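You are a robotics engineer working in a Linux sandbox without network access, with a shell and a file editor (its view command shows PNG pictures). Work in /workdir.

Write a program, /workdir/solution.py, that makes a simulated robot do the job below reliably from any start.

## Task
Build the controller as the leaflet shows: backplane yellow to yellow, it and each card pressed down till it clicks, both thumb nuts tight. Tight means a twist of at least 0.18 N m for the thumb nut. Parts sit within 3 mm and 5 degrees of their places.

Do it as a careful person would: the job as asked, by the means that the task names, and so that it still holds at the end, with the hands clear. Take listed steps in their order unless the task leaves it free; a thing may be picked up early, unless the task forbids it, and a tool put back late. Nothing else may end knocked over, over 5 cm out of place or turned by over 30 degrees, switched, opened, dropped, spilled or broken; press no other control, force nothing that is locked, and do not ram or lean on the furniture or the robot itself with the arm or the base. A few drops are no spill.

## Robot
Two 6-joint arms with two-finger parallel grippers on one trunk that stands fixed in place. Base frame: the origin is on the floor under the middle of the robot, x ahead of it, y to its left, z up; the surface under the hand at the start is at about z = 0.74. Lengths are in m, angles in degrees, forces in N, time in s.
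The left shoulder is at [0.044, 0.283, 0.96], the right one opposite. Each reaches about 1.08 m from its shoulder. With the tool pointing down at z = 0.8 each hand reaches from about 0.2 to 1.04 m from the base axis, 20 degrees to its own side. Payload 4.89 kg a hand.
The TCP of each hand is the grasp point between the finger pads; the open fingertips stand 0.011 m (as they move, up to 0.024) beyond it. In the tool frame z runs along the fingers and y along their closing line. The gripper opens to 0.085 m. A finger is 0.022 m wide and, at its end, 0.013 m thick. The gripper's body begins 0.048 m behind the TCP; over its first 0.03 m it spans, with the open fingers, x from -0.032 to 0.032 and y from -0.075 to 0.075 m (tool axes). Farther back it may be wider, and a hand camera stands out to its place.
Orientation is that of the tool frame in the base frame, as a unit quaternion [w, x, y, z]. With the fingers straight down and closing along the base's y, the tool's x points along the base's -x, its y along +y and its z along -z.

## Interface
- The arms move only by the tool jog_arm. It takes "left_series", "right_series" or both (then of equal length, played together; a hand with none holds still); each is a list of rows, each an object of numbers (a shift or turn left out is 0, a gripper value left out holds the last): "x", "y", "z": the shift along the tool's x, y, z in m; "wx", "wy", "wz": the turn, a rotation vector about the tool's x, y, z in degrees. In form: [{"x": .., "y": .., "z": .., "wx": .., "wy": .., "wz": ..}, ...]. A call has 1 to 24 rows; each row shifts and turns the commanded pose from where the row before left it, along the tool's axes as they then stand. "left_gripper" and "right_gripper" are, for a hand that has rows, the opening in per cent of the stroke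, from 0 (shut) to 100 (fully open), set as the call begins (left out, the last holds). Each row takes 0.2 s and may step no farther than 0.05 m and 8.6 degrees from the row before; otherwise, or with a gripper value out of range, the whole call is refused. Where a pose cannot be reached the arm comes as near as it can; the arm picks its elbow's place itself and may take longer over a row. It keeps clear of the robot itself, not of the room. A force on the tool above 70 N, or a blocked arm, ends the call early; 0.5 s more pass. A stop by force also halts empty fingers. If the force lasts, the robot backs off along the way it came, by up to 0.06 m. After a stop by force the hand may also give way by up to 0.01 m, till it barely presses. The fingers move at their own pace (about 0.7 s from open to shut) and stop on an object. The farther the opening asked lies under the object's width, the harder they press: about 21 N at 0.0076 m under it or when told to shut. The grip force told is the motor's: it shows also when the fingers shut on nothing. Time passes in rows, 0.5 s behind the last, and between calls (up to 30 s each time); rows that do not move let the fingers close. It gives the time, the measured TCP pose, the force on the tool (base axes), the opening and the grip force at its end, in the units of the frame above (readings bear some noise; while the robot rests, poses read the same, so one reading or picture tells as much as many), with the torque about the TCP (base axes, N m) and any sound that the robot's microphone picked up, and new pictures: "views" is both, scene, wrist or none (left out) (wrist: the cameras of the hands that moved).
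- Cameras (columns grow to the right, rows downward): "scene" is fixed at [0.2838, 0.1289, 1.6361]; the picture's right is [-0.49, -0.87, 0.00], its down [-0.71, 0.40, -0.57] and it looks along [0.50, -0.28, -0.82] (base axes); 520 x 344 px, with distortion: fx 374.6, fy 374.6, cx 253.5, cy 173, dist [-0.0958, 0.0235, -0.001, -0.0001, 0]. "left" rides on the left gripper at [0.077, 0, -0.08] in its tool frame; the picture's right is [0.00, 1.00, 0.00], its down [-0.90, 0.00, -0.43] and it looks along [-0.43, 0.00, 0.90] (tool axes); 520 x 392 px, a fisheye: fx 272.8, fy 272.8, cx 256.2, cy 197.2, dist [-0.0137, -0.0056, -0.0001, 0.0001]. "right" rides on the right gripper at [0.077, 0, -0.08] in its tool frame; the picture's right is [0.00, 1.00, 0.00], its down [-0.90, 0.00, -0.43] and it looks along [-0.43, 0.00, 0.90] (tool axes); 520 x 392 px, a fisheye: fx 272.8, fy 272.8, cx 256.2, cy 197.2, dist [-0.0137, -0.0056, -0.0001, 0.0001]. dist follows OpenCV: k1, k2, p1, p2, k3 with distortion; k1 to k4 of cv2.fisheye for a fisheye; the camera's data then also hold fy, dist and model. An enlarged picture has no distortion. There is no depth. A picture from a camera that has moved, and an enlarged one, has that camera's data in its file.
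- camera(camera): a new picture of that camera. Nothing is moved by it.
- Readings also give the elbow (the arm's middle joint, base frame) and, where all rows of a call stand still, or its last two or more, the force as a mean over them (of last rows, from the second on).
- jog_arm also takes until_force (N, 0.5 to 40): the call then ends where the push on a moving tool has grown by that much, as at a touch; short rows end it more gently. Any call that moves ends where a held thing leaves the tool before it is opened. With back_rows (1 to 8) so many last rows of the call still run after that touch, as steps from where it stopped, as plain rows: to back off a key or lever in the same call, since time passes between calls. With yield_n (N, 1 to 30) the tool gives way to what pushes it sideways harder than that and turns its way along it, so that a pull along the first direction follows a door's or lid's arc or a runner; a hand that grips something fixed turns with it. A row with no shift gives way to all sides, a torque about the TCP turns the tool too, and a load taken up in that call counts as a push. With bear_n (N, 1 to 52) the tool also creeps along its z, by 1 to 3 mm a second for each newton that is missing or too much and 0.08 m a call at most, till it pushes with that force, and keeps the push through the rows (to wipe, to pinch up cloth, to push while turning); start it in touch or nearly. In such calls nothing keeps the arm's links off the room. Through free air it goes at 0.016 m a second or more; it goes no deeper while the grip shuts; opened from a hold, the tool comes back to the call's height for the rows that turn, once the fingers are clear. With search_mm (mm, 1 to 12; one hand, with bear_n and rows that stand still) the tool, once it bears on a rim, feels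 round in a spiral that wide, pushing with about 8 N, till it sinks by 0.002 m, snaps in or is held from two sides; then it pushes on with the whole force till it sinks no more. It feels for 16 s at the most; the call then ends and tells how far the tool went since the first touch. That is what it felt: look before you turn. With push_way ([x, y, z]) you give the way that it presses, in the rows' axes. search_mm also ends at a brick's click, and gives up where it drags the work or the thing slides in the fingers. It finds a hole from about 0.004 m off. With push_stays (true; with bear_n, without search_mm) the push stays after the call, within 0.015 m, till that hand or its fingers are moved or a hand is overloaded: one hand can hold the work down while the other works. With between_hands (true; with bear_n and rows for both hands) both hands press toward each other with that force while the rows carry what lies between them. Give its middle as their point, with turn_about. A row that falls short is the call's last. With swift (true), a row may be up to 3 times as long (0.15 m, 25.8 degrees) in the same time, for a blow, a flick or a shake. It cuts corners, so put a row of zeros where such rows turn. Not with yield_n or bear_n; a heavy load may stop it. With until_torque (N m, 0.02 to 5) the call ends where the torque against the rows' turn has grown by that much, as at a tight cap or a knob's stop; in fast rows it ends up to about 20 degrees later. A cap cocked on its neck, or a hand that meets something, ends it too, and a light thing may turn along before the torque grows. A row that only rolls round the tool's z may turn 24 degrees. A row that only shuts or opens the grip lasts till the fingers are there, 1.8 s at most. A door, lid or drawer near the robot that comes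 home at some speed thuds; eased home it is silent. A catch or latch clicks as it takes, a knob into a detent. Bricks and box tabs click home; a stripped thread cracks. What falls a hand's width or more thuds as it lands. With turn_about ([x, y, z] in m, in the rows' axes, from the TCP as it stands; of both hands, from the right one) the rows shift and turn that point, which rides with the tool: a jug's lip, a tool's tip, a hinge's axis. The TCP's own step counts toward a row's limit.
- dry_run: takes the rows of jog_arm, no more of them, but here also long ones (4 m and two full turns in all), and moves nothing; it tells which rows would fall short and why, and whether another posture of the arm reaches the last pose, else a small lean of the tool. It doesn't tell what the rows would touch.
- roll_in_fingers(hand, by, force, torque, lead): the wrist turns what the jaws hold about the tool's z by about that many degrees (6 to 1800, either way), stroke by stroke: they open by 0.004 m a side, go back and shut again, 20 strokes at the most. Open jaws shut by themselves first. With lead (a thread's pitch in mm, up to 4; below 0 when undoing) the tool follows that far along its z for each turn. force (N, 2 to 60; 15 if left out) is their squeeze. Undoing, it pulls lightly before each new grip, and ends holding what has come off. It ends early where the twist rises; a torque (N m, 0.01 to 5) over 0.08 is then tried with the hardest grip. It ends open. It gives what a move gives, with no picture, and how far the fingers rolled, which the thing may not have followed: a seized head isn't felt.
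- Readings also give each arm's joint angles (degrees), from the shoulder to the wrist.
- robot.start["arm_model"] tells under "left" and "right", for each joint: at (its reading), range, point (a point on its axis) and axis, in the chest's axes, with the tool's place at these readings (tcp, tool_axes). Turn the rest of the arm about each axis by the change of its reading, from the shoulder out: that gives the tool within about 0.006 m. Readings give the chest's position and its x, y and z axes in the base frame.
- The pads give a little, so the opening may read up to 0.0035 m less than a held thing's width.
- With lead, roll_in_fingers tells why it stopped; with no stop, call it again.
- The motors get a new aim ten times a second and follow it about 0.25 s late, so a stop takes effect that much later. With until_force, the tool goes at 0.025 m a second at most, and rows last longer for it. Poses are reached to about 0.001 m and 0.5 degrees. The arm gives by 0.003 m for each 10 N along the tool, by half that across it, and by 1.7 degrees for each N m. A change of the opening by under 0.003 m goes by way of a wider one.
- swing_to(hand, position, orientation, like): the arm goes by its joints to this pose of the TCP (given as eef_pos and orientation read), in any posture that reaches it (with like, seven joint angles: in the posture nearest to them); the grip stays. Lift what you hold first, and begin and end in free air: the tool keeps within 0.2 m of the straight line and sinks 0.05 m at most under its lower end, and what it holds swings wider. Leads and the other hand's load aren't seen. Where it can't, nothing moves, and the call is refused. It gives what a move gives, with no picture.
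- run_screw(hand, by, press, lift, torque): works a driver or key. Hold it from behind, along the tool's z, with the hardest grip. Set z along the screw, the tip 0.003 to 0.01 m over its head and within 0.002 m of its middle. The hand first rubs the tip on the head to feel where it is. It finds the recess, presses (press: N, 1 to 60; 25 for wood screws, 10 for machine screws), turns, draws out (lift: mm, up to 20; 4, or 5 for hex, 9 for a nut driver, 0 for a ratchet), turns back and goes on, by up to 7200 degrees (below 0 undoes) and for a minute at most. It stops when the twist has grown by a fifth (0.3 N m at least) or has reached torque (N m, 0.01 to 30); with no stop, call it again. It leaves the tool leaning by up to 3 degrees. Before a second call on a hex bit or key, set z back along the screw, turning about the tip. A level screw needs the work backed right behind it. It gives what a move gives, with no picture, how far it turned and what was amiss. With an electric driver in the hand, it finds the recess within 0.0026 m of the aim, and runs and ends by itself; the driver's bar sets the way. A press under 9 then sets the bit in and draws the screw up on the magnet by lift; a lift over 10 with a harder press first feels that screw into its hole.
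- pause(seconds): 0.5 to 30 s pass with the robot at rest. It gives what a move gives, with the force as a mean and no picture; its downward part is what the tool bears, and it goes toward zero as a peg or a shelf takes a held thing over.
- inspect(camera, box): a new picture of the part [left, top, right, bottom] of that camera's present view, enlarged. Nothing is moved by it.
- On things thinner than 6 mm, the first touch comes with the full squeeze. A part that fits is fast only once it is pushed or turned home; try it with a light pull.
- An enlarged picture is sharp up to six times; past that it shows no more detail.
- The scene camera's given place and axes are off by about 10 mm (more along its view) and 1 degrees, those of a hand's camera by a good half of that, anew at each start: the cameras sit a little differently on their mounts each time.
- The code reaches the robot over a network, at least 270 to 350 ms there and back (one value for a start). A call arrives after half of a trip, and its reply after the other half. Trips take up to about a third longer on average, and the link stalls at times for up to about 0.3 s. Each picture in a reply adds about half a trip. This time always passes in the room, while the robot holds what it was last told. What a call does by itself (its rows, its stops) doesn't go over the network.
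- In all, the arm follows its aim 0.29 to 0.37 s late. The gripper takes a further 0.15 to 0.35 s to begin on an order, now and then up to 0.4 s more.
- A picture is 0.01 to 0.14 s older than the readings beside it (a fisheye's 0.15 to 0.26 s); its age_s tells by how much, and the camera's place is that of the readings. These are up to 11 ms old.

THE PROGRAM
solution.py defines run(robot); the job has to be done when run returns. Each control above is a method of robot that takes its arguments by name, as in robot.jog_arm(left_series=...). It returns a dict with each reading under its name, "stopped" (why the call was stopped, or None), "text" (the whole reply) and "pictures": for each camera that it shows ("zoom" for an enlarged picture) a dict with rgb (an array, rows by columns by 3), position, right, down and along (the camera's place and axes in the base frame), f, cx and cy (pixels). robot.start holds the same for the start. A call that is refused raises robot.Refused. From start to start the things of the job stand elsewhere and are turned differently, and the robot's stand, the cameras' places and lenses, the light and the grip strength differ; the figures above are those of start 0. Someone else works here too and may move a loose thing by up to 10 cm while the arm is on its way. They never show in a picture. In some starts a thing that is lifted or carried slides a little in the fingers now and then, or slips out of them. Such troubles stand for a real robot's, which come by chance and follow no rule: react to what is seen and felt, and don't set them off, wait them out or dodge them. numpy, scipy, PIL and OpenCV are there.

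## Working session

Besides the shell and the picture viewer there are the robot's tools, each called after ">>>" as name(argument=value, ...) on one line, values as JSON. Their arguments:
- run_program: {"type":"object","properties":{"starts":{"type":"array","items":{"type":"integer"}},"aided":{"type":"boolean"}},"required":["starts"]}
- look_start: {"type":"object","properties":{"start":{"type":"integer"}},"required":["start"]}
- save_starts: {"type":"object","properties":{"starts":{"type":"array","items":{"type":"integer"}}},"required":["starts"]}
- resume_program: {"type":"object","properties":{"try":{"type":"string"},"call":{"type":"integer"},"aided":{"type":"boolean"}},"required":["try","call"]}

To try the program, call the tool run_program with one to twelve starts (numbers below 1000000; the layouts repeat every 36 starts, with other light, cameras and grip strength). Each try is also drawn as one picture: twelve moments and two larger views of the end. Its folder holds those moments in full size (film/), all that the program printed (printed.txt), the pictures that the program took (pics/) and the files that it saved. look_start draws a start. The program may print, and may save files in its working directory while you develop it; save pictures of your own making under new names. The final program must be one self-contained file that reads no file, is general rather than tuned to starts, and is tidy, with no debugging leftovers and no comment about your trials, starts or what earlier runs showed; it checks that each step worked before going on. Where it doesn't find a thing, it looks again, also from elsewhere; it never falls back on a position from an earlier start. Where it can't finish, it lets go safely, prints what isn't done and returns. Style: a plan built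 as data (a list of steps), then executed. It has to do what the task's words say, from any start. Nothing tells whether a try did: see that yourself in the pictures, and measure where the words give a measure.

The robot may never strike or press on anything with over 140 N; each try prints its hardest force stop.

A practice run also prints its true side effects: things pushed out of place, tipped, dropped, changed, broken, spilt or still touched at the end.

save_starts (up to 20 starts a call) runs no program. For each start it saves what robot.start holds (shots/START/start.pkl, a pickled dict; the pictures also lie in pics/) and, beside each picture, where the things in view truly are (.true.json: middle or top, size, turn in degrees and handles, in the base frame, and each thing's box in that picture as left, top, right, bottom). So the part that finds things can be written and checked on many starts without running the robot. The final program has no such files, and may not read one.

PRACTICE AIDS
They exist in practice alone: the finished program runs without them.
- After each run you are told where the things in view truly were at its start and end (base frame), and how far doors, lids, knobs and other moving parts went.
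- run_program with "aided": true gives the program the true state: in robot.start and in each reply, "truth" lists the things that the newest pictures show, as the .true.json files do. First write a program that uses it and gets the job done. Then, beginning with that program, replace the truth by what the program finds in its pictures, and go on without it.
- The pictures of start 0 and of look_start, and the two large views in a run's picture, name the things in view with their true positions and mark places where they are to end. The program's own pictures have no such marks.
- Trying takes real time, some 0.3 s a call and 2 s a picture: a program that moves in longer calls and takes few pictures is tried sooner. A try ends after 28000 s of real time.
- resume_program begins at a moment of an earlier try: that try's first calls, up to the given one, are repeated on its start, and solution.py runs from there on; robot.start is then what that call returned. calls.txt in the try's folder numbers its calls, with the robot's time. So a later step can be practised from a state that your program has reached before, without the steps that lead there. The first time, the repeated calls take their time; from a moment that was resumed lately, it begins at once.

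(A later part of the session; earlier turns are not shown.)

```bash
cd /workdir && cat src/c_arm.py src/e_planning.py
```

```text
# ---------------------------------------------------------------- arms

SHOULDER = {"left": np.array([60.0, 420, 960]), "right": np.array([60.0, -420, 960])}
UPPER_ARM, FOREARM, WRIST_SIDE, WRIST_LINK, HAND_LENGTH = 425.0, 392.0, 134.0, 100.0, 242.0
STROKE = 85.0


def fingertip(opening):
    """How far the fingertips stand beyond the TCP."""
    return float(np.interp(opening, [0, 15, 26, 38, 51, 68, 85], [24, 24, 23.6, 22.7, 21.1, 17, 10.7]))


@dataclass
class Posture:
    """Where the arm's links lie for a pose of the tool, with the elbow up."""
    heading: float
    spare: float
    roll: float
    joints: np.ndarray

    @property
    def possible(self):
        return self.spare > 9 and abs(self.roll) < 170


def posture(side, T):
    inward = 1 if side == "right" else -1
    wrist = T[:3, 3] - HAND_LENGTH * T[:3, 2]
    away = wrist - SHOULDER[side]
    heading = np.arctan2(away[1], away[0]) - inward * np.arcsin(min(1, WRIST_SIDE / norm(away[:2])))
    ahead = np.array([np.cos(heading), np.sin(heading), 0])
    across = np.array([-ahead[1], ahead[0], 0])
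    link = np.cross(T[:3, 2], across)
    link /= norm(link)
    knuckle = wrist - WRIST_LINK * link
    end = knuckle - inward * WRIST_SIDE * across
    span = end - SHOULDER[side]
    reach = norm(span)
    along = min(UPPER_ARM, (UPPER_ARM ** 2 - FOREARM ** 2 + reach ** 2) / (2 * reach))
    elbow = SHOULDER[side] + (span * along + np.cross(span, across) * np.sqrt(UPPER_ARM ** 2 - along ** 2)) / reach
    roll = np.degrees(np.arctan2(-link @ T[:3, 1], -link @ T[:3, 0]))
    spare = min(UPPER_ARM + FOREARM - reach, reach - 230)
    return Posture(np.degrees(heading), spare, roll, np.array([wrist, knuckle, end, elbow]))


def lean_and_yaw(side, T):
    """A tool pose as a lean from the vertical and a yaw within the wrist's range."""
    axis = np.cross([0, 0, -1.0], T[:3, 2])
    lean = axis / max(norm(axis), 1e-12) * np.degrees(np.arctan2(norm(axis), -T[2, 2]))
    yaw = yaw_of(turn(*-lean) @ T @ DOWN)
    arm = posture(side, T)
    near = arm.heading + arm.roll
    return np.r_[lean, near + wrap(yaw - near)]


def between(side, A, B, step=45.0, angle=8.0):
    """Poses from A to B that never take the wrist through the end of its range."""
    a, b = lean_and_yaw(side, A), lean_and_yaw(side, B)
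    count = int(np.ceil(max(norm(B[:3, 3] - A[:3, 3]) / step, 1.04 * norm(b - a) / angle, 1e-6)))
    poses = []
    for share in np.arange(1, count + 1) / count:
        v = a + (b - a) * share
        T = turn(*v[:3]) @ pose(yaw=v[3]) @ DOWN
        T[:3, 3] = A[:3, 3] + (B[:3, 3] - A[:3, 3]) * share
        poses.append(T)
    return poses


class Arm:
    """One arm. Its moves are relative, so a Kalman filter keeps track of the commanded pose."""

    READING = np.diag([0.75 ** 2] * 3 + [0.18 ** 2] * 3)

    def __init__(self, robot, side):
        self.robot, self.side = robot, side
        self.reply = robot.start
        self.mount = MOUNT
        self.mount_doubt = np.diag([8.0 ** 2] * 3 + [0.8 ** 2] * 3)
        self.sounds = []
        self.resync()

    def read(self, name):
        return np.array(self.reply[f"{self.side}_{name}"], float)

    @property
    def measured(self):
        w, x, y, z = self.read("orientation")
        T = pose(*self.read("eef_pos") * 1000)
        T[:3, :3] = Rotation.from_quat([x, y, z, w]).as_matrix()
        return T

    @property
    def width(self):
        return float(self.read("width")) * 1000

    @property
    def force(self):
        return self.read("ft_force")

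    def resync(self):
        self.T, self.doubt, self.seen_at = self.measured, self.READING.copy(), self.measured

    def advance(self, T):
        x, y, z = np.radians(T[:3, 3] - self.T[:3, 3])
        F = np.eye(6)
        F[:3, 3:] = [[0, z, -y], [-z, 0, x], [y, -x, 0]]
        self.T, self.doubt = T, F @ self.doubt @ F.T + self.READING * 1e-3

    def correct(self):
        """Takes in the newest reading, if it is a fresh one of an unloaded arm."""
        if norm(self.force) > 3.5 or norm(offset(self.seen_at, self.measured)) < 2.5:
            return
        self.seen_at = self.measured
        error = offset(self.T, self.measured)
        if norm(error[:3]) > 5 or norm(error[3:]) > 1.5:
            return self.resync()
        gain = self.doubt @ np.linalg.inv(self.doubt + self.READING)
        self.T, self.doubt = nudged(self.T, gain @ error), self.doubt - gain @ self.doubt

    def take(self, reply):
        self.reply = reply
        self.sounds += re.findall(r"heard: (.*)", reply["text"])
        return reply

    def jog(self, rows, opening=None, **options):
        options[f"{self.side}_series"] = rows
        if opening is not None:
            options[f"{self.side}_gripper"] = float(np.clip(opening / STROKE * 100, 0, 100))
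        return self.take(self.robot.jog_arm(**options))

    def follow(self, poses, opening=None, **options):
        """Goes through the poses, one a row. Tells whether it got to the last."""
        steps = [untwist(inv(A) @ B) for A, B in zip([self.T] + poses, poses)]
        while steps:
            chunk, steps = steps[:24], steps[24:]
            rows = [dict(zip(("x", "y", "z", "wx", "wy", "wz"), map(float, np.r_[v[:3] / 1000, v[3:]])))
                    for v in chunk]
            track = list(itertools.accumulate(map(twist, chunk), np.matmul, initial=self.T))
            reply = self.jog(rows, opening, **options)
            stop = reply["stopped"] or ""
            if "as was asked" in stop and "row's line" in stop:
                row = int(re.search(r"row (\d+)", stop).group(1))
                self.stop_between(track[max(0, row - 3)], track[row])
                return False
            if stop or "out of reach" in reply["text"]:
                self.resync()
                raise Trouble(f"the {self.side} arm was held up ({stop or 'out of reach'})")
            self.advance(track[-1])
        self.correct()
        return True

    def stop_between(self, A, B):
        way = offset(A, B)
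        length = norm(way[:3])
        if length < 0.1:
            return self.resync()
        line = np.r_[way[:3] / length, 0, 0, 0]
        self.advance(nudged(A, way * (offset(A, self.measured) @ line) / length))
        self.doubt += np.outer(line, line) * 1.0

    def move(self, *targets, step=45.0, angle=8.0, rest=1, opening=None, **options):
        poses = [self.T]
        for target in targets:
            poses += between(self.side, poses[-1], target, step, angle)
        return self.follow(poses[1:] + [poses[-1]] * rest, opening, **options)

    def feel(self, target, force, step=4.0):
        """Moves slowly toward the target. Tells whether it met something on the way."""
        return not self.move(target, step=step, angle=2.0, rest=0, until_force=force)

    def grip(self, opening):
        self.jog([{"x": 0.0}] * 2, opening)




# ---------------------------------------------------------------- room to move

OVERHEAD = TABLE + 130
BENCH_TOP = Thing("table", Shape([box(2000, 2000, (-50, 0))], [((0, 0, 0), (1, 0, 0))]), pose(z=TABLE))


def gap(boxes, others, frame):
    """The least distance between two sets of boxes, of which the second lies in that frame."""
    R, widest = frame[:3, :3], []
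    half, other_half = (boxes[:, 1] - boxes[:, 0])[:, None] / 2, (others[:, 1] - others[:, 0]) / 2
    apart = apply(frame, others.mean(1)) - boxes.mean(1)[:, None]
    widest.append(np.abs(apart) - half - other_half @ np.abs(R).T)
    widest.append(np.abs(apart @ R) - other_half - half @ np.abs(R))
    return float(np.concatenate(widest, 2).max(2).min())


def clearance(boxes, frame, things):
    back = inv(frame)
    return min((gap(boxes, thing.shape.boxes, back @ thing.place) for thing in things), default=np.inf)


def finger_boxes(opening):
    inner, tip = opening / 2, fingertip(opening)
    return np.array(mirrored("y", box(11, (inner, inner + 7), (tip - 38, tip)),
                             box(11, (inner + 7, inner + 13), (tip - 38, tip - 4))))


def hand_boxes(opening):
    inner, tip = opening / 2, fingertip(opening)
    return np.array([box(20, inner + 20, (-50, tip - 34)), box(15, inner + 38, (-50, tip - 42)),
                     box(20, 76, (-120, -42)), box(38, 45, (-240, -48)), box((-56, 102), 25, (-125, -72))])


def wrist_boxes(side, T):
    wrist, knuckle, end, elbow = posture(side, T).joints
    points = [wrist, knuckle, (knuckle + end) / 2, end, 0.8 * end + 0.2 * elbow]
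    return np.array([[point - 56, point + 56] for point in points])


def has_room(side, T, opening, things, snug=()):
    """Whether the arm can take this pose. The fingers may come close to the snug things."""
    return (posture(side, T).possible
            and clearance(finger_boxes(opening), T, [thing for thing in things if thing not in snug]) > 4
            and clearance(hand_boxes(opening), T, things + [BENCH_TOP]) > 4
            and clearance(wrist_boxes(side, T), np.eye(4), things + [BENCH_TOP]) > 10)


def carried_over(T, load=None):
    """The tool raised till it and its load, given as boxes and their pose in the tool, pass over all."""
    points = np.concatenate([corners(b) for b in (*finger_boxes(0), *hand_boxes(STROKE))])
    if load:
        points = np.r_[points, apply(load[1], corners(load[0]))]
    return raised(T, max(0.0, OVERHEAD - apply(T, points)[:, 2].min()))
```

```bash
cd /workdir && cat src/d_fitting.py
```

```text
# ---------------------------------------------------------------- fitting shapes to pictures

VIEW_DOUBT = (0.5, 0.5, 0.5, 0.1, 0.1, 0.1)
HUES = {"red": (0, 14), "orange": (22, 9), "yellow": (43, 10), "green": (143, 25), "blue": (230, 20)}


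class View:
    """A picture of a hand camera, with the pose that the tool had."""

    def __init__(self, arm, picture):
        self.arm, self.tool, self.opening = arm, arm.T.copy(), arm.width
        self.f, self.centre = picture["f"], np.array([picture["cx"], picture["cy"]])
        self.lens = picture.get("dist") if picture.get("model") == "fisheye" else None
        self.rgb = cv2.GaussianBlur(picture["rgb"].astype(np.float32), (0, 0), 0.7)
        self.tones = 16 * np.sqrt(self.rgb + 4)

    @property
    def camera(self):
        return self.tool @ self.arm.mount

    def frame_of(self, thing):
        """The thing's pose in the camera's frame."""
        return inv(self.arm.mount) @ thing.pose if thing.holder is self.arm else inv(self.camera) @ thing.place

    def project(self, points):
        flat = points[..., :2] / np.maximum(points[..., 2:], 1e-3)
        if self.lens is not None:
            radius = np.maximum(np.linalg.norm(flat, axis=-1, keepdims=True), 1e-9)
            angle = np.arctan(radius)
            flat = flat / radius * angle * np.polyval(np.r_[self.lens[::-1], 1], angle ** 2)
        return flat * self.f + self.centre

    def within(self, pixels, margin=3):
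        inside = ((pixels > margin) & (pixels < np.array(self.rgb.shape[1::-1]) - 1 - margin)).all(-1)
        return inside if self.lens is None else inside & (np.linalg.norm(pixels - self.centre, axis=-1) < 270)

    def clear(self, points, things):
        """Which of the points (camera frame) neither the things nor the hand hide."""
        seen = ~hidden(apply(self.arm.mount, points), self.arm.mount[:3, 3], hand_in_view(self.opening))
        for thing in things:
            back = inv(self.frame_of(thing))
            seen[seen] = ~hidden(apply(back, points[seen]), back[:3, 3], thing.shape.boxes)
        return seen

    def shows(self, points, things):
        """The pixels of the points (camera frame), and which of them are in sight."""
        pixels = self.project(points)
        seen = self.within(pixels)
        seen[seen] = self.clear(points[seen], things)
        return pixels, seen

    def likeness(self, colour):
        """How much each pixel has that colour, from 0 to 1, judged against the table's."""
        hue, tint, light = cv2.split(cv2.cvtColor(self.rgb / self.arm.table_colour, cv2.COLOR_RGB2HSV))
        if colour in HUES:
            middle, width = HUES[colour]
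            return np.exp(-(wrap(hue - middle) / width) ** 2) * ramp(tint, 0.08, 0.3)
        grey = ramp(tint, 0.3, 0.15)
        if colour == "dark":
            return grey * ramp(light, 0.75, 0.55)
        if colour == "pale":
            return grey * ramp(light, 0.85, 1.15)
        spread = np.abs(light - cv2.blur(light, (3, 3))) if colour == "even" else cv2.blur(
            np.abs(light - cv2.blur(light, (5, 5))), (3, 3))
        even = ramp(spread, 0.04, 0.01) * ramp(light, 0.5, 0.7)
        return even * (grey if colour == "even" else ramp(tint, 0.1, 0.05))


def ramp(value, zero, one):
    return np.clip((value - zero) / (one - zero), 0, 1)


def sample(image, pixels):
    grid = np.ascontiguousarray(pixels, np.float32).reshape(len(pixels), -1, 2)
    return cv2.remap(image, grid, None, cv2.INTER_LINEAR, borderMode=cv2.BORDER_REPLICATE).reshape(
        pixels.shape[:-1] + image.shape[2:])


class Trace:
    """The pieces of a thing's edges that a view shows, and the picture's edges beside each."""

    def __init__(self, view, thing, things, reach):
        self.view, self.thing, self.frame = view, thing, view.frame_of(thing)
        ends = apply(self.frame, thing.shape.pieces)
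        pixels = view.project(ends)
        run = pixels[:, 1] - pixels[:, 0]
        shown = view.within(pixels).all(1) & (np.linalg.norm(run, axis=1) > 2)
        if thing.shape is not PADS:
            shown[shown] = view.clear(ends[shown].reshape(-1, 3), things).reshape(-1, 2).all(1)
        self.count = int(shown.sum())
        if not self.count:
            return
        self.points, pixels, run = ends[shown].mean(1), pixels[shown], run[shown]
        normal = run[:, ::-1] * [-1, 1] / np.linalg.norm(run, axis=1, keepdims=True)
        middle = view.project(self.points)
        self.slope = np.stack([((view.project(self.points + 0.01 * axis) - middle) * normal).sum(1) / 0.01
                               for axis in np.eye(3)], 1)
        beside = np.arange(-reach - 1.0, reach + 1.1, 0.5)
        strip = (middle[:, None, None] + run[:, None, None] * np.linspace(-0.5, 0.5, 7)[:, None, None]
                 + normal[:, None, None] * beside[:, None])
        profile = sample(view.tones, strip).mean(1)
        steep = np.linalg.norm(profile[:, 2:] - profile[:, :-2], axis=2)
        before, here, after = steep[:, :-2], steep[:, 1:-1], steep[:, 2:]
        self.strength = np.minimum(here / 14, 1) * ((here >= before) & (here > after) & (here > 2.5))
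        self.beside = beside[2:-2] + np.clip(0.25 * (before - after) / np.minimum(before - 2 * here + after, -1e-6),
                                             -0.25, 0.25)
        self.reach = reach

    def lever(self, frame):
        """Pixels that each piece moves for a twist of its thing in that frame (given in the camera's)."""
        slope = self.slope @ frame[:3, :3]
        return np.c_[slope, np.radians(np.cross(apply(inv(frame), self.points), slope))]

    def nearest(self):
        """How far beside each piece its edge lies, and how plain that is."""
        best = (np.sqrt(self.strength) * np.exp(-2 * (self.beside / self.reach) ** 2)).argmax(1)
        rows = np.arange(self.count)
        return self.beside[rows, best], self.strength[rows, best]

    def votes(self, twists):
        """How many pieces meet an edge after each of these twists of the thing."""
        echo = cv2.GaussianBlur(self.strength.astype(np.float32), (0, 0), 2.5, sigmaY=0.01)
        echo = np.pad(echo - echo.mean(1, keepdims=True), ((0, 0), (1, 1)))
        shifts = (twists @ self.lever(self.frame).T).astype(np.float32)
        columns = np.clip(np.rint(2 * shifts + echo.shape[1] // 2), 0, echo.shape[1] - 1).astype(np.int16)
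        return echo[np.arange(self.count), columns].sum(1)


def traces_of(views, wanted, things, reach):
    traces = [Trace(view, thing, things, reach) for view in views for thing in wanted]
    return [trace for trace in traces if trace.count]


def sweep(view, thing, things, spans):
    """Moves the thing to where most of its edges meet the picture's, within spans of its own axes."""
    spans = np.array(spans, float)
    probe = Trace(view, thing, things, 1)
    if not probe.count:
        return
    pixels = np.abs(probe.lever(probe.frame)) * spans
    steps = np.minimum(np.ceil(np.percentile(pixels, 75, axis=0) / 1.5), 15).astype(int)
    twists = np.array(list(itertools.product(*(np.arange(-n, n + 1) / max(n, 1) for n in steps))))
    trace = Trace(view, thing, things, int(min(np.percentile(pixels.sum(1), 90), 70)) + 3)
    votes = trace.votes(twists * spans)
    thing.pose = thing.pose @ twist(spans * twists[(votes - 0.03 * votes.max() * (twists ** 2).sum(1)).argmax()])


def fit(views, wanted, things, reaches=(5, 4, 3, 2, 2), mount_doubt=None):
    """Moves the wanted things, each within its doubt, till their edges lie on those of the views.

    With mount_doubt the camera's mount and the views' poses are fitted too.
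    """
    doubts = [doubt for doubt in wanted.values()]
    if mount_doubt is not None:
        doubts += [VIEW_DOUBT] * len(views) + [mount_doubt]
    prior = np.diag(np.maximum(np.concatenate(doubts), 1e-4) ** -2.0)
    moved = np.zeros(len(prior))
    for reach in reaches:
        traces = traces_of(views, wanted, things, reach)
        if not traces:
            return
        blocks = []
        for trace in traces:
            block = np.zeros((trace.count, len(doubts), 6))
            block[:, list(wanted).index(trace.thing)] = trace.lever(trace.frame)
            if mount_doubt is not None:
                block[:, -1] = -trace.lever(np.eye(4))
                if not trace.thing.holder:
                    block[:, len(wanted) + views.index(trace.view)] = -trace.lever(inv(trace.view.arm.mount))
            blocks.append(block.reshape(trace.count, -1))
        J = np.concatenate(blocks)
        gaps, trust = np.concatenate([trace.nearest() for trace in traces], axis=1)
        step = np.zeros(len(prior))
        for _ in range(6):
            weighted = J.T * trust / (1 + ((gaps - J @ step) / (0.22 * reach)) ** 2)
            step = np.linalg.solve(weighted @ J + prior, weighted @ gaps - prior @ moved)
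        moved += step
        twists = [twist(v) for v in step.reshape(-1, 6)]
        for thing, change in zip(wanted, twists):
            thing.pose = thing.pose @ change
        if mount_doubt is not None:
            for view, change in zip(views, twists[len(wanted):]):
                view.tool = view.tool @ change
            views[0].arm.mount = views[0].arm.mount @ twists[-1]


def support(view, thing, things):
    """The share of the thing's edges in view that lie on edges of the picture, and their number."""
    trace = Trace(view, thing, things, 3)
    if not trace.count:
        return 0.0, 0
    gaps, trust = trace.nearest()
    return float(np.mean((np.abs(gaps) < 1.2) * np.minimum(2 * trust, 1))), trace.count


def colour_match(views, thing, things):
    """How well the thing's coloured spots agree with the views, by its worst colour that is in sight."""
    matches = []
    for colour, points in thing.shape.colours.items():
        values = []
        for view in views:
            pixels, seen = view.shows(apply(view.frame_of(thing), points), things)
            values += list(sample(view.likeness(colour), pixels[:, None])[seen, 0])
        if values:
            matches.append(np.mean(values))
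    return float(min(matches, default=0))


def calibrate(view):
    """Finds where the camera sits on its hand from a view of the open fingers. Tells how well that went."""
    arm = view.arm
    pads = Thing("pads", PADS, np.eye(4), arm)
    trials = []
    for depth in range(-20, 21, 4):
        arm.mount = MOUNT @ pose(z=depth)
        sweep(view, pads, [], (10, 10, 0, 0, 0, 0))
        arm.mount, pads.pose = inv(pads.pose) @ arm.mount, np.eye(4)
        fit([view], {pads: np.zeros(6)}, [], (8, 6, 4, 3, 2, 2), mount_doubt=(3, 3, 3, 0.7, 0.7, 0.7))
        trials.append((support(view, pads, [])[0], arm.mount))
    share, arm.mount = max(trials, key=lambda trial: trial[0])
    return share


# ---------------------------------------------------------------- searching the table

CELL = 3.0
BENCH = np.stack(np.meshgrid(np.arange(480, 1170, CELL), np.arange(-840, 480, CELL), indexing="ij"), -1)


def bench_map(views, things, height, feature):
    """A feature of the views, laid on the level plane at that height over the table and averaged."""
    points = np.dstack([BENCH, np.full(BENCH.shape[:2], TABLE + height)])
    total = weights = 0
    for view in views:
        local = apply(inv(view.camera), points)
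        coarse = local[1::3, 1::3]
        seen = view.shows(coarse.reshape(-1, 3), things)[1].reshape(coarse.shape[:2])
        weight = cv2.resize(seen.astype(np.float32), BENCH.shape[1::-1]) ** 2 / (local ** 2).sum(2) ** 2
        total, weights = total + weight * feature(view, view.project(local)), weights + weight
    return total / np.maximum(weights, 1e-20)


def edge_feature(view, pixels):
    """Edges as complex numbers: their plainness, turned by twice their direction."""
    tones = sample(view.tones, pixels)
    square = ((cv2.Sobel(tones, -1, 0, 1) + 1j * cv2.Sobel(tones, -1, 1, 0)) ** 2).mean(2)
    return -square / (np.abs(square) + 40 ** 2)


def seen_from_above(shape):
    """The middles and directions of a shape's level edges that show from above, grouped by height."""
    pieces = shape.pieces[np.abs(shape.pieces[:, 0, 2] - shape.pieces[:, 1, 2]) < 0.1]
    pieces = pieces[~hidden(pieces.mean(1) + [0, 0, 0.3], np.array([0, 0, 1e6]), shape.boxes * [1.001, 1.001, 1])]
    pieces = pieces[::max(1, len(pieces) // 120)]
    middles, runs = pieces.mean(1), pieces[:, 1] - pieces[:, 0]
    return middles, np.exp(2j * np.arctan2(runs[:, 1], runs[:, 0]))


def search(views, shape, things, count=4):
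    """Likely poses of a shape that stands on the table, the best first."""
    middles, directions = seen_from_above(shape)
    levels = np.round(middles[:, 2] / 5) * 5
    edges = {level: bench_map(views, things, level, edge_feature) for level in set(levels)}
    margin = 50
    edges = {level: [np.pad(cv2.GaussianBlur(part.astype(np.float32), (0, 0), 0.7), margin)
                     for part in (image.real, image.imag)] for level, image in edges.items()}
    layers = []
    for colour, points in shape.colours.items():
        image = bench_map(views, things, points[0, 2], lambda view, pixels: sample(view.likeness(colour), pixels))
        layers.append((np.pad(image.astype(np.float32), margin), points, 0.5 / len(points) / len(shape.colours)))
    rows, columns = BENCH.shape[:2]
    best, best_yaw = np.zeros((rows, columns), np.float32), np.zeros((rows, columns))
    for yaw in np.arange(0, 360, 360 if shape is NUT else 2.5):
        score = np.zeros((rows, columns), np.float32)

        def add(image, point, weight):
            i, j = np.rint(apply(pose(yaw=yaw), point)[:2] / CELL).astype(int) + margin
            cv2.scaleAdd(image[i:i + rows, j:j + columns], weight, score, score)

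        for middle, level, direction in zip(middles, levels, directions * np.exp(2j * np.radians(yaw))):
            add(edges[level][0], middle, direction.real / len(middles))
            add(edges[level][1], middle, direction.imag / len(middles))
        for image, points, weight in layers:
            for point in points:
                add(image, point, weight)
        best_yaw[score > best], best = yaw, np.maximum(best, score)
    poses = []
    for _ in range(count):
        cell = np.unravel_index(best.argmax(), best.shape)
        poses.append((float(best[cell]), pose(*BENCH[cell], TABLE, best_yaw[cell])))
        best[np.linalg.norm(BENCH - BENCH[cell], axis=2) < 25] = 0
    return poses


def table_colour(views):
    """The colour of the table, which fills most of the bench."""
    points = np.c_[BENCH[70:160:3, ::3].reshape(-1, 2), np.full(BENCH[70:160:3, ::3].size // 2, TABLE)]
    colours = []
    for view in views:
        pixels, seen = view.shows(apply(inv(view.camera), points), [])
        colours.append(sample(view.rgb, pixels[seen][:, None])[:, 0])
    return np.median(np.concatenate(colours), axis=0)
```

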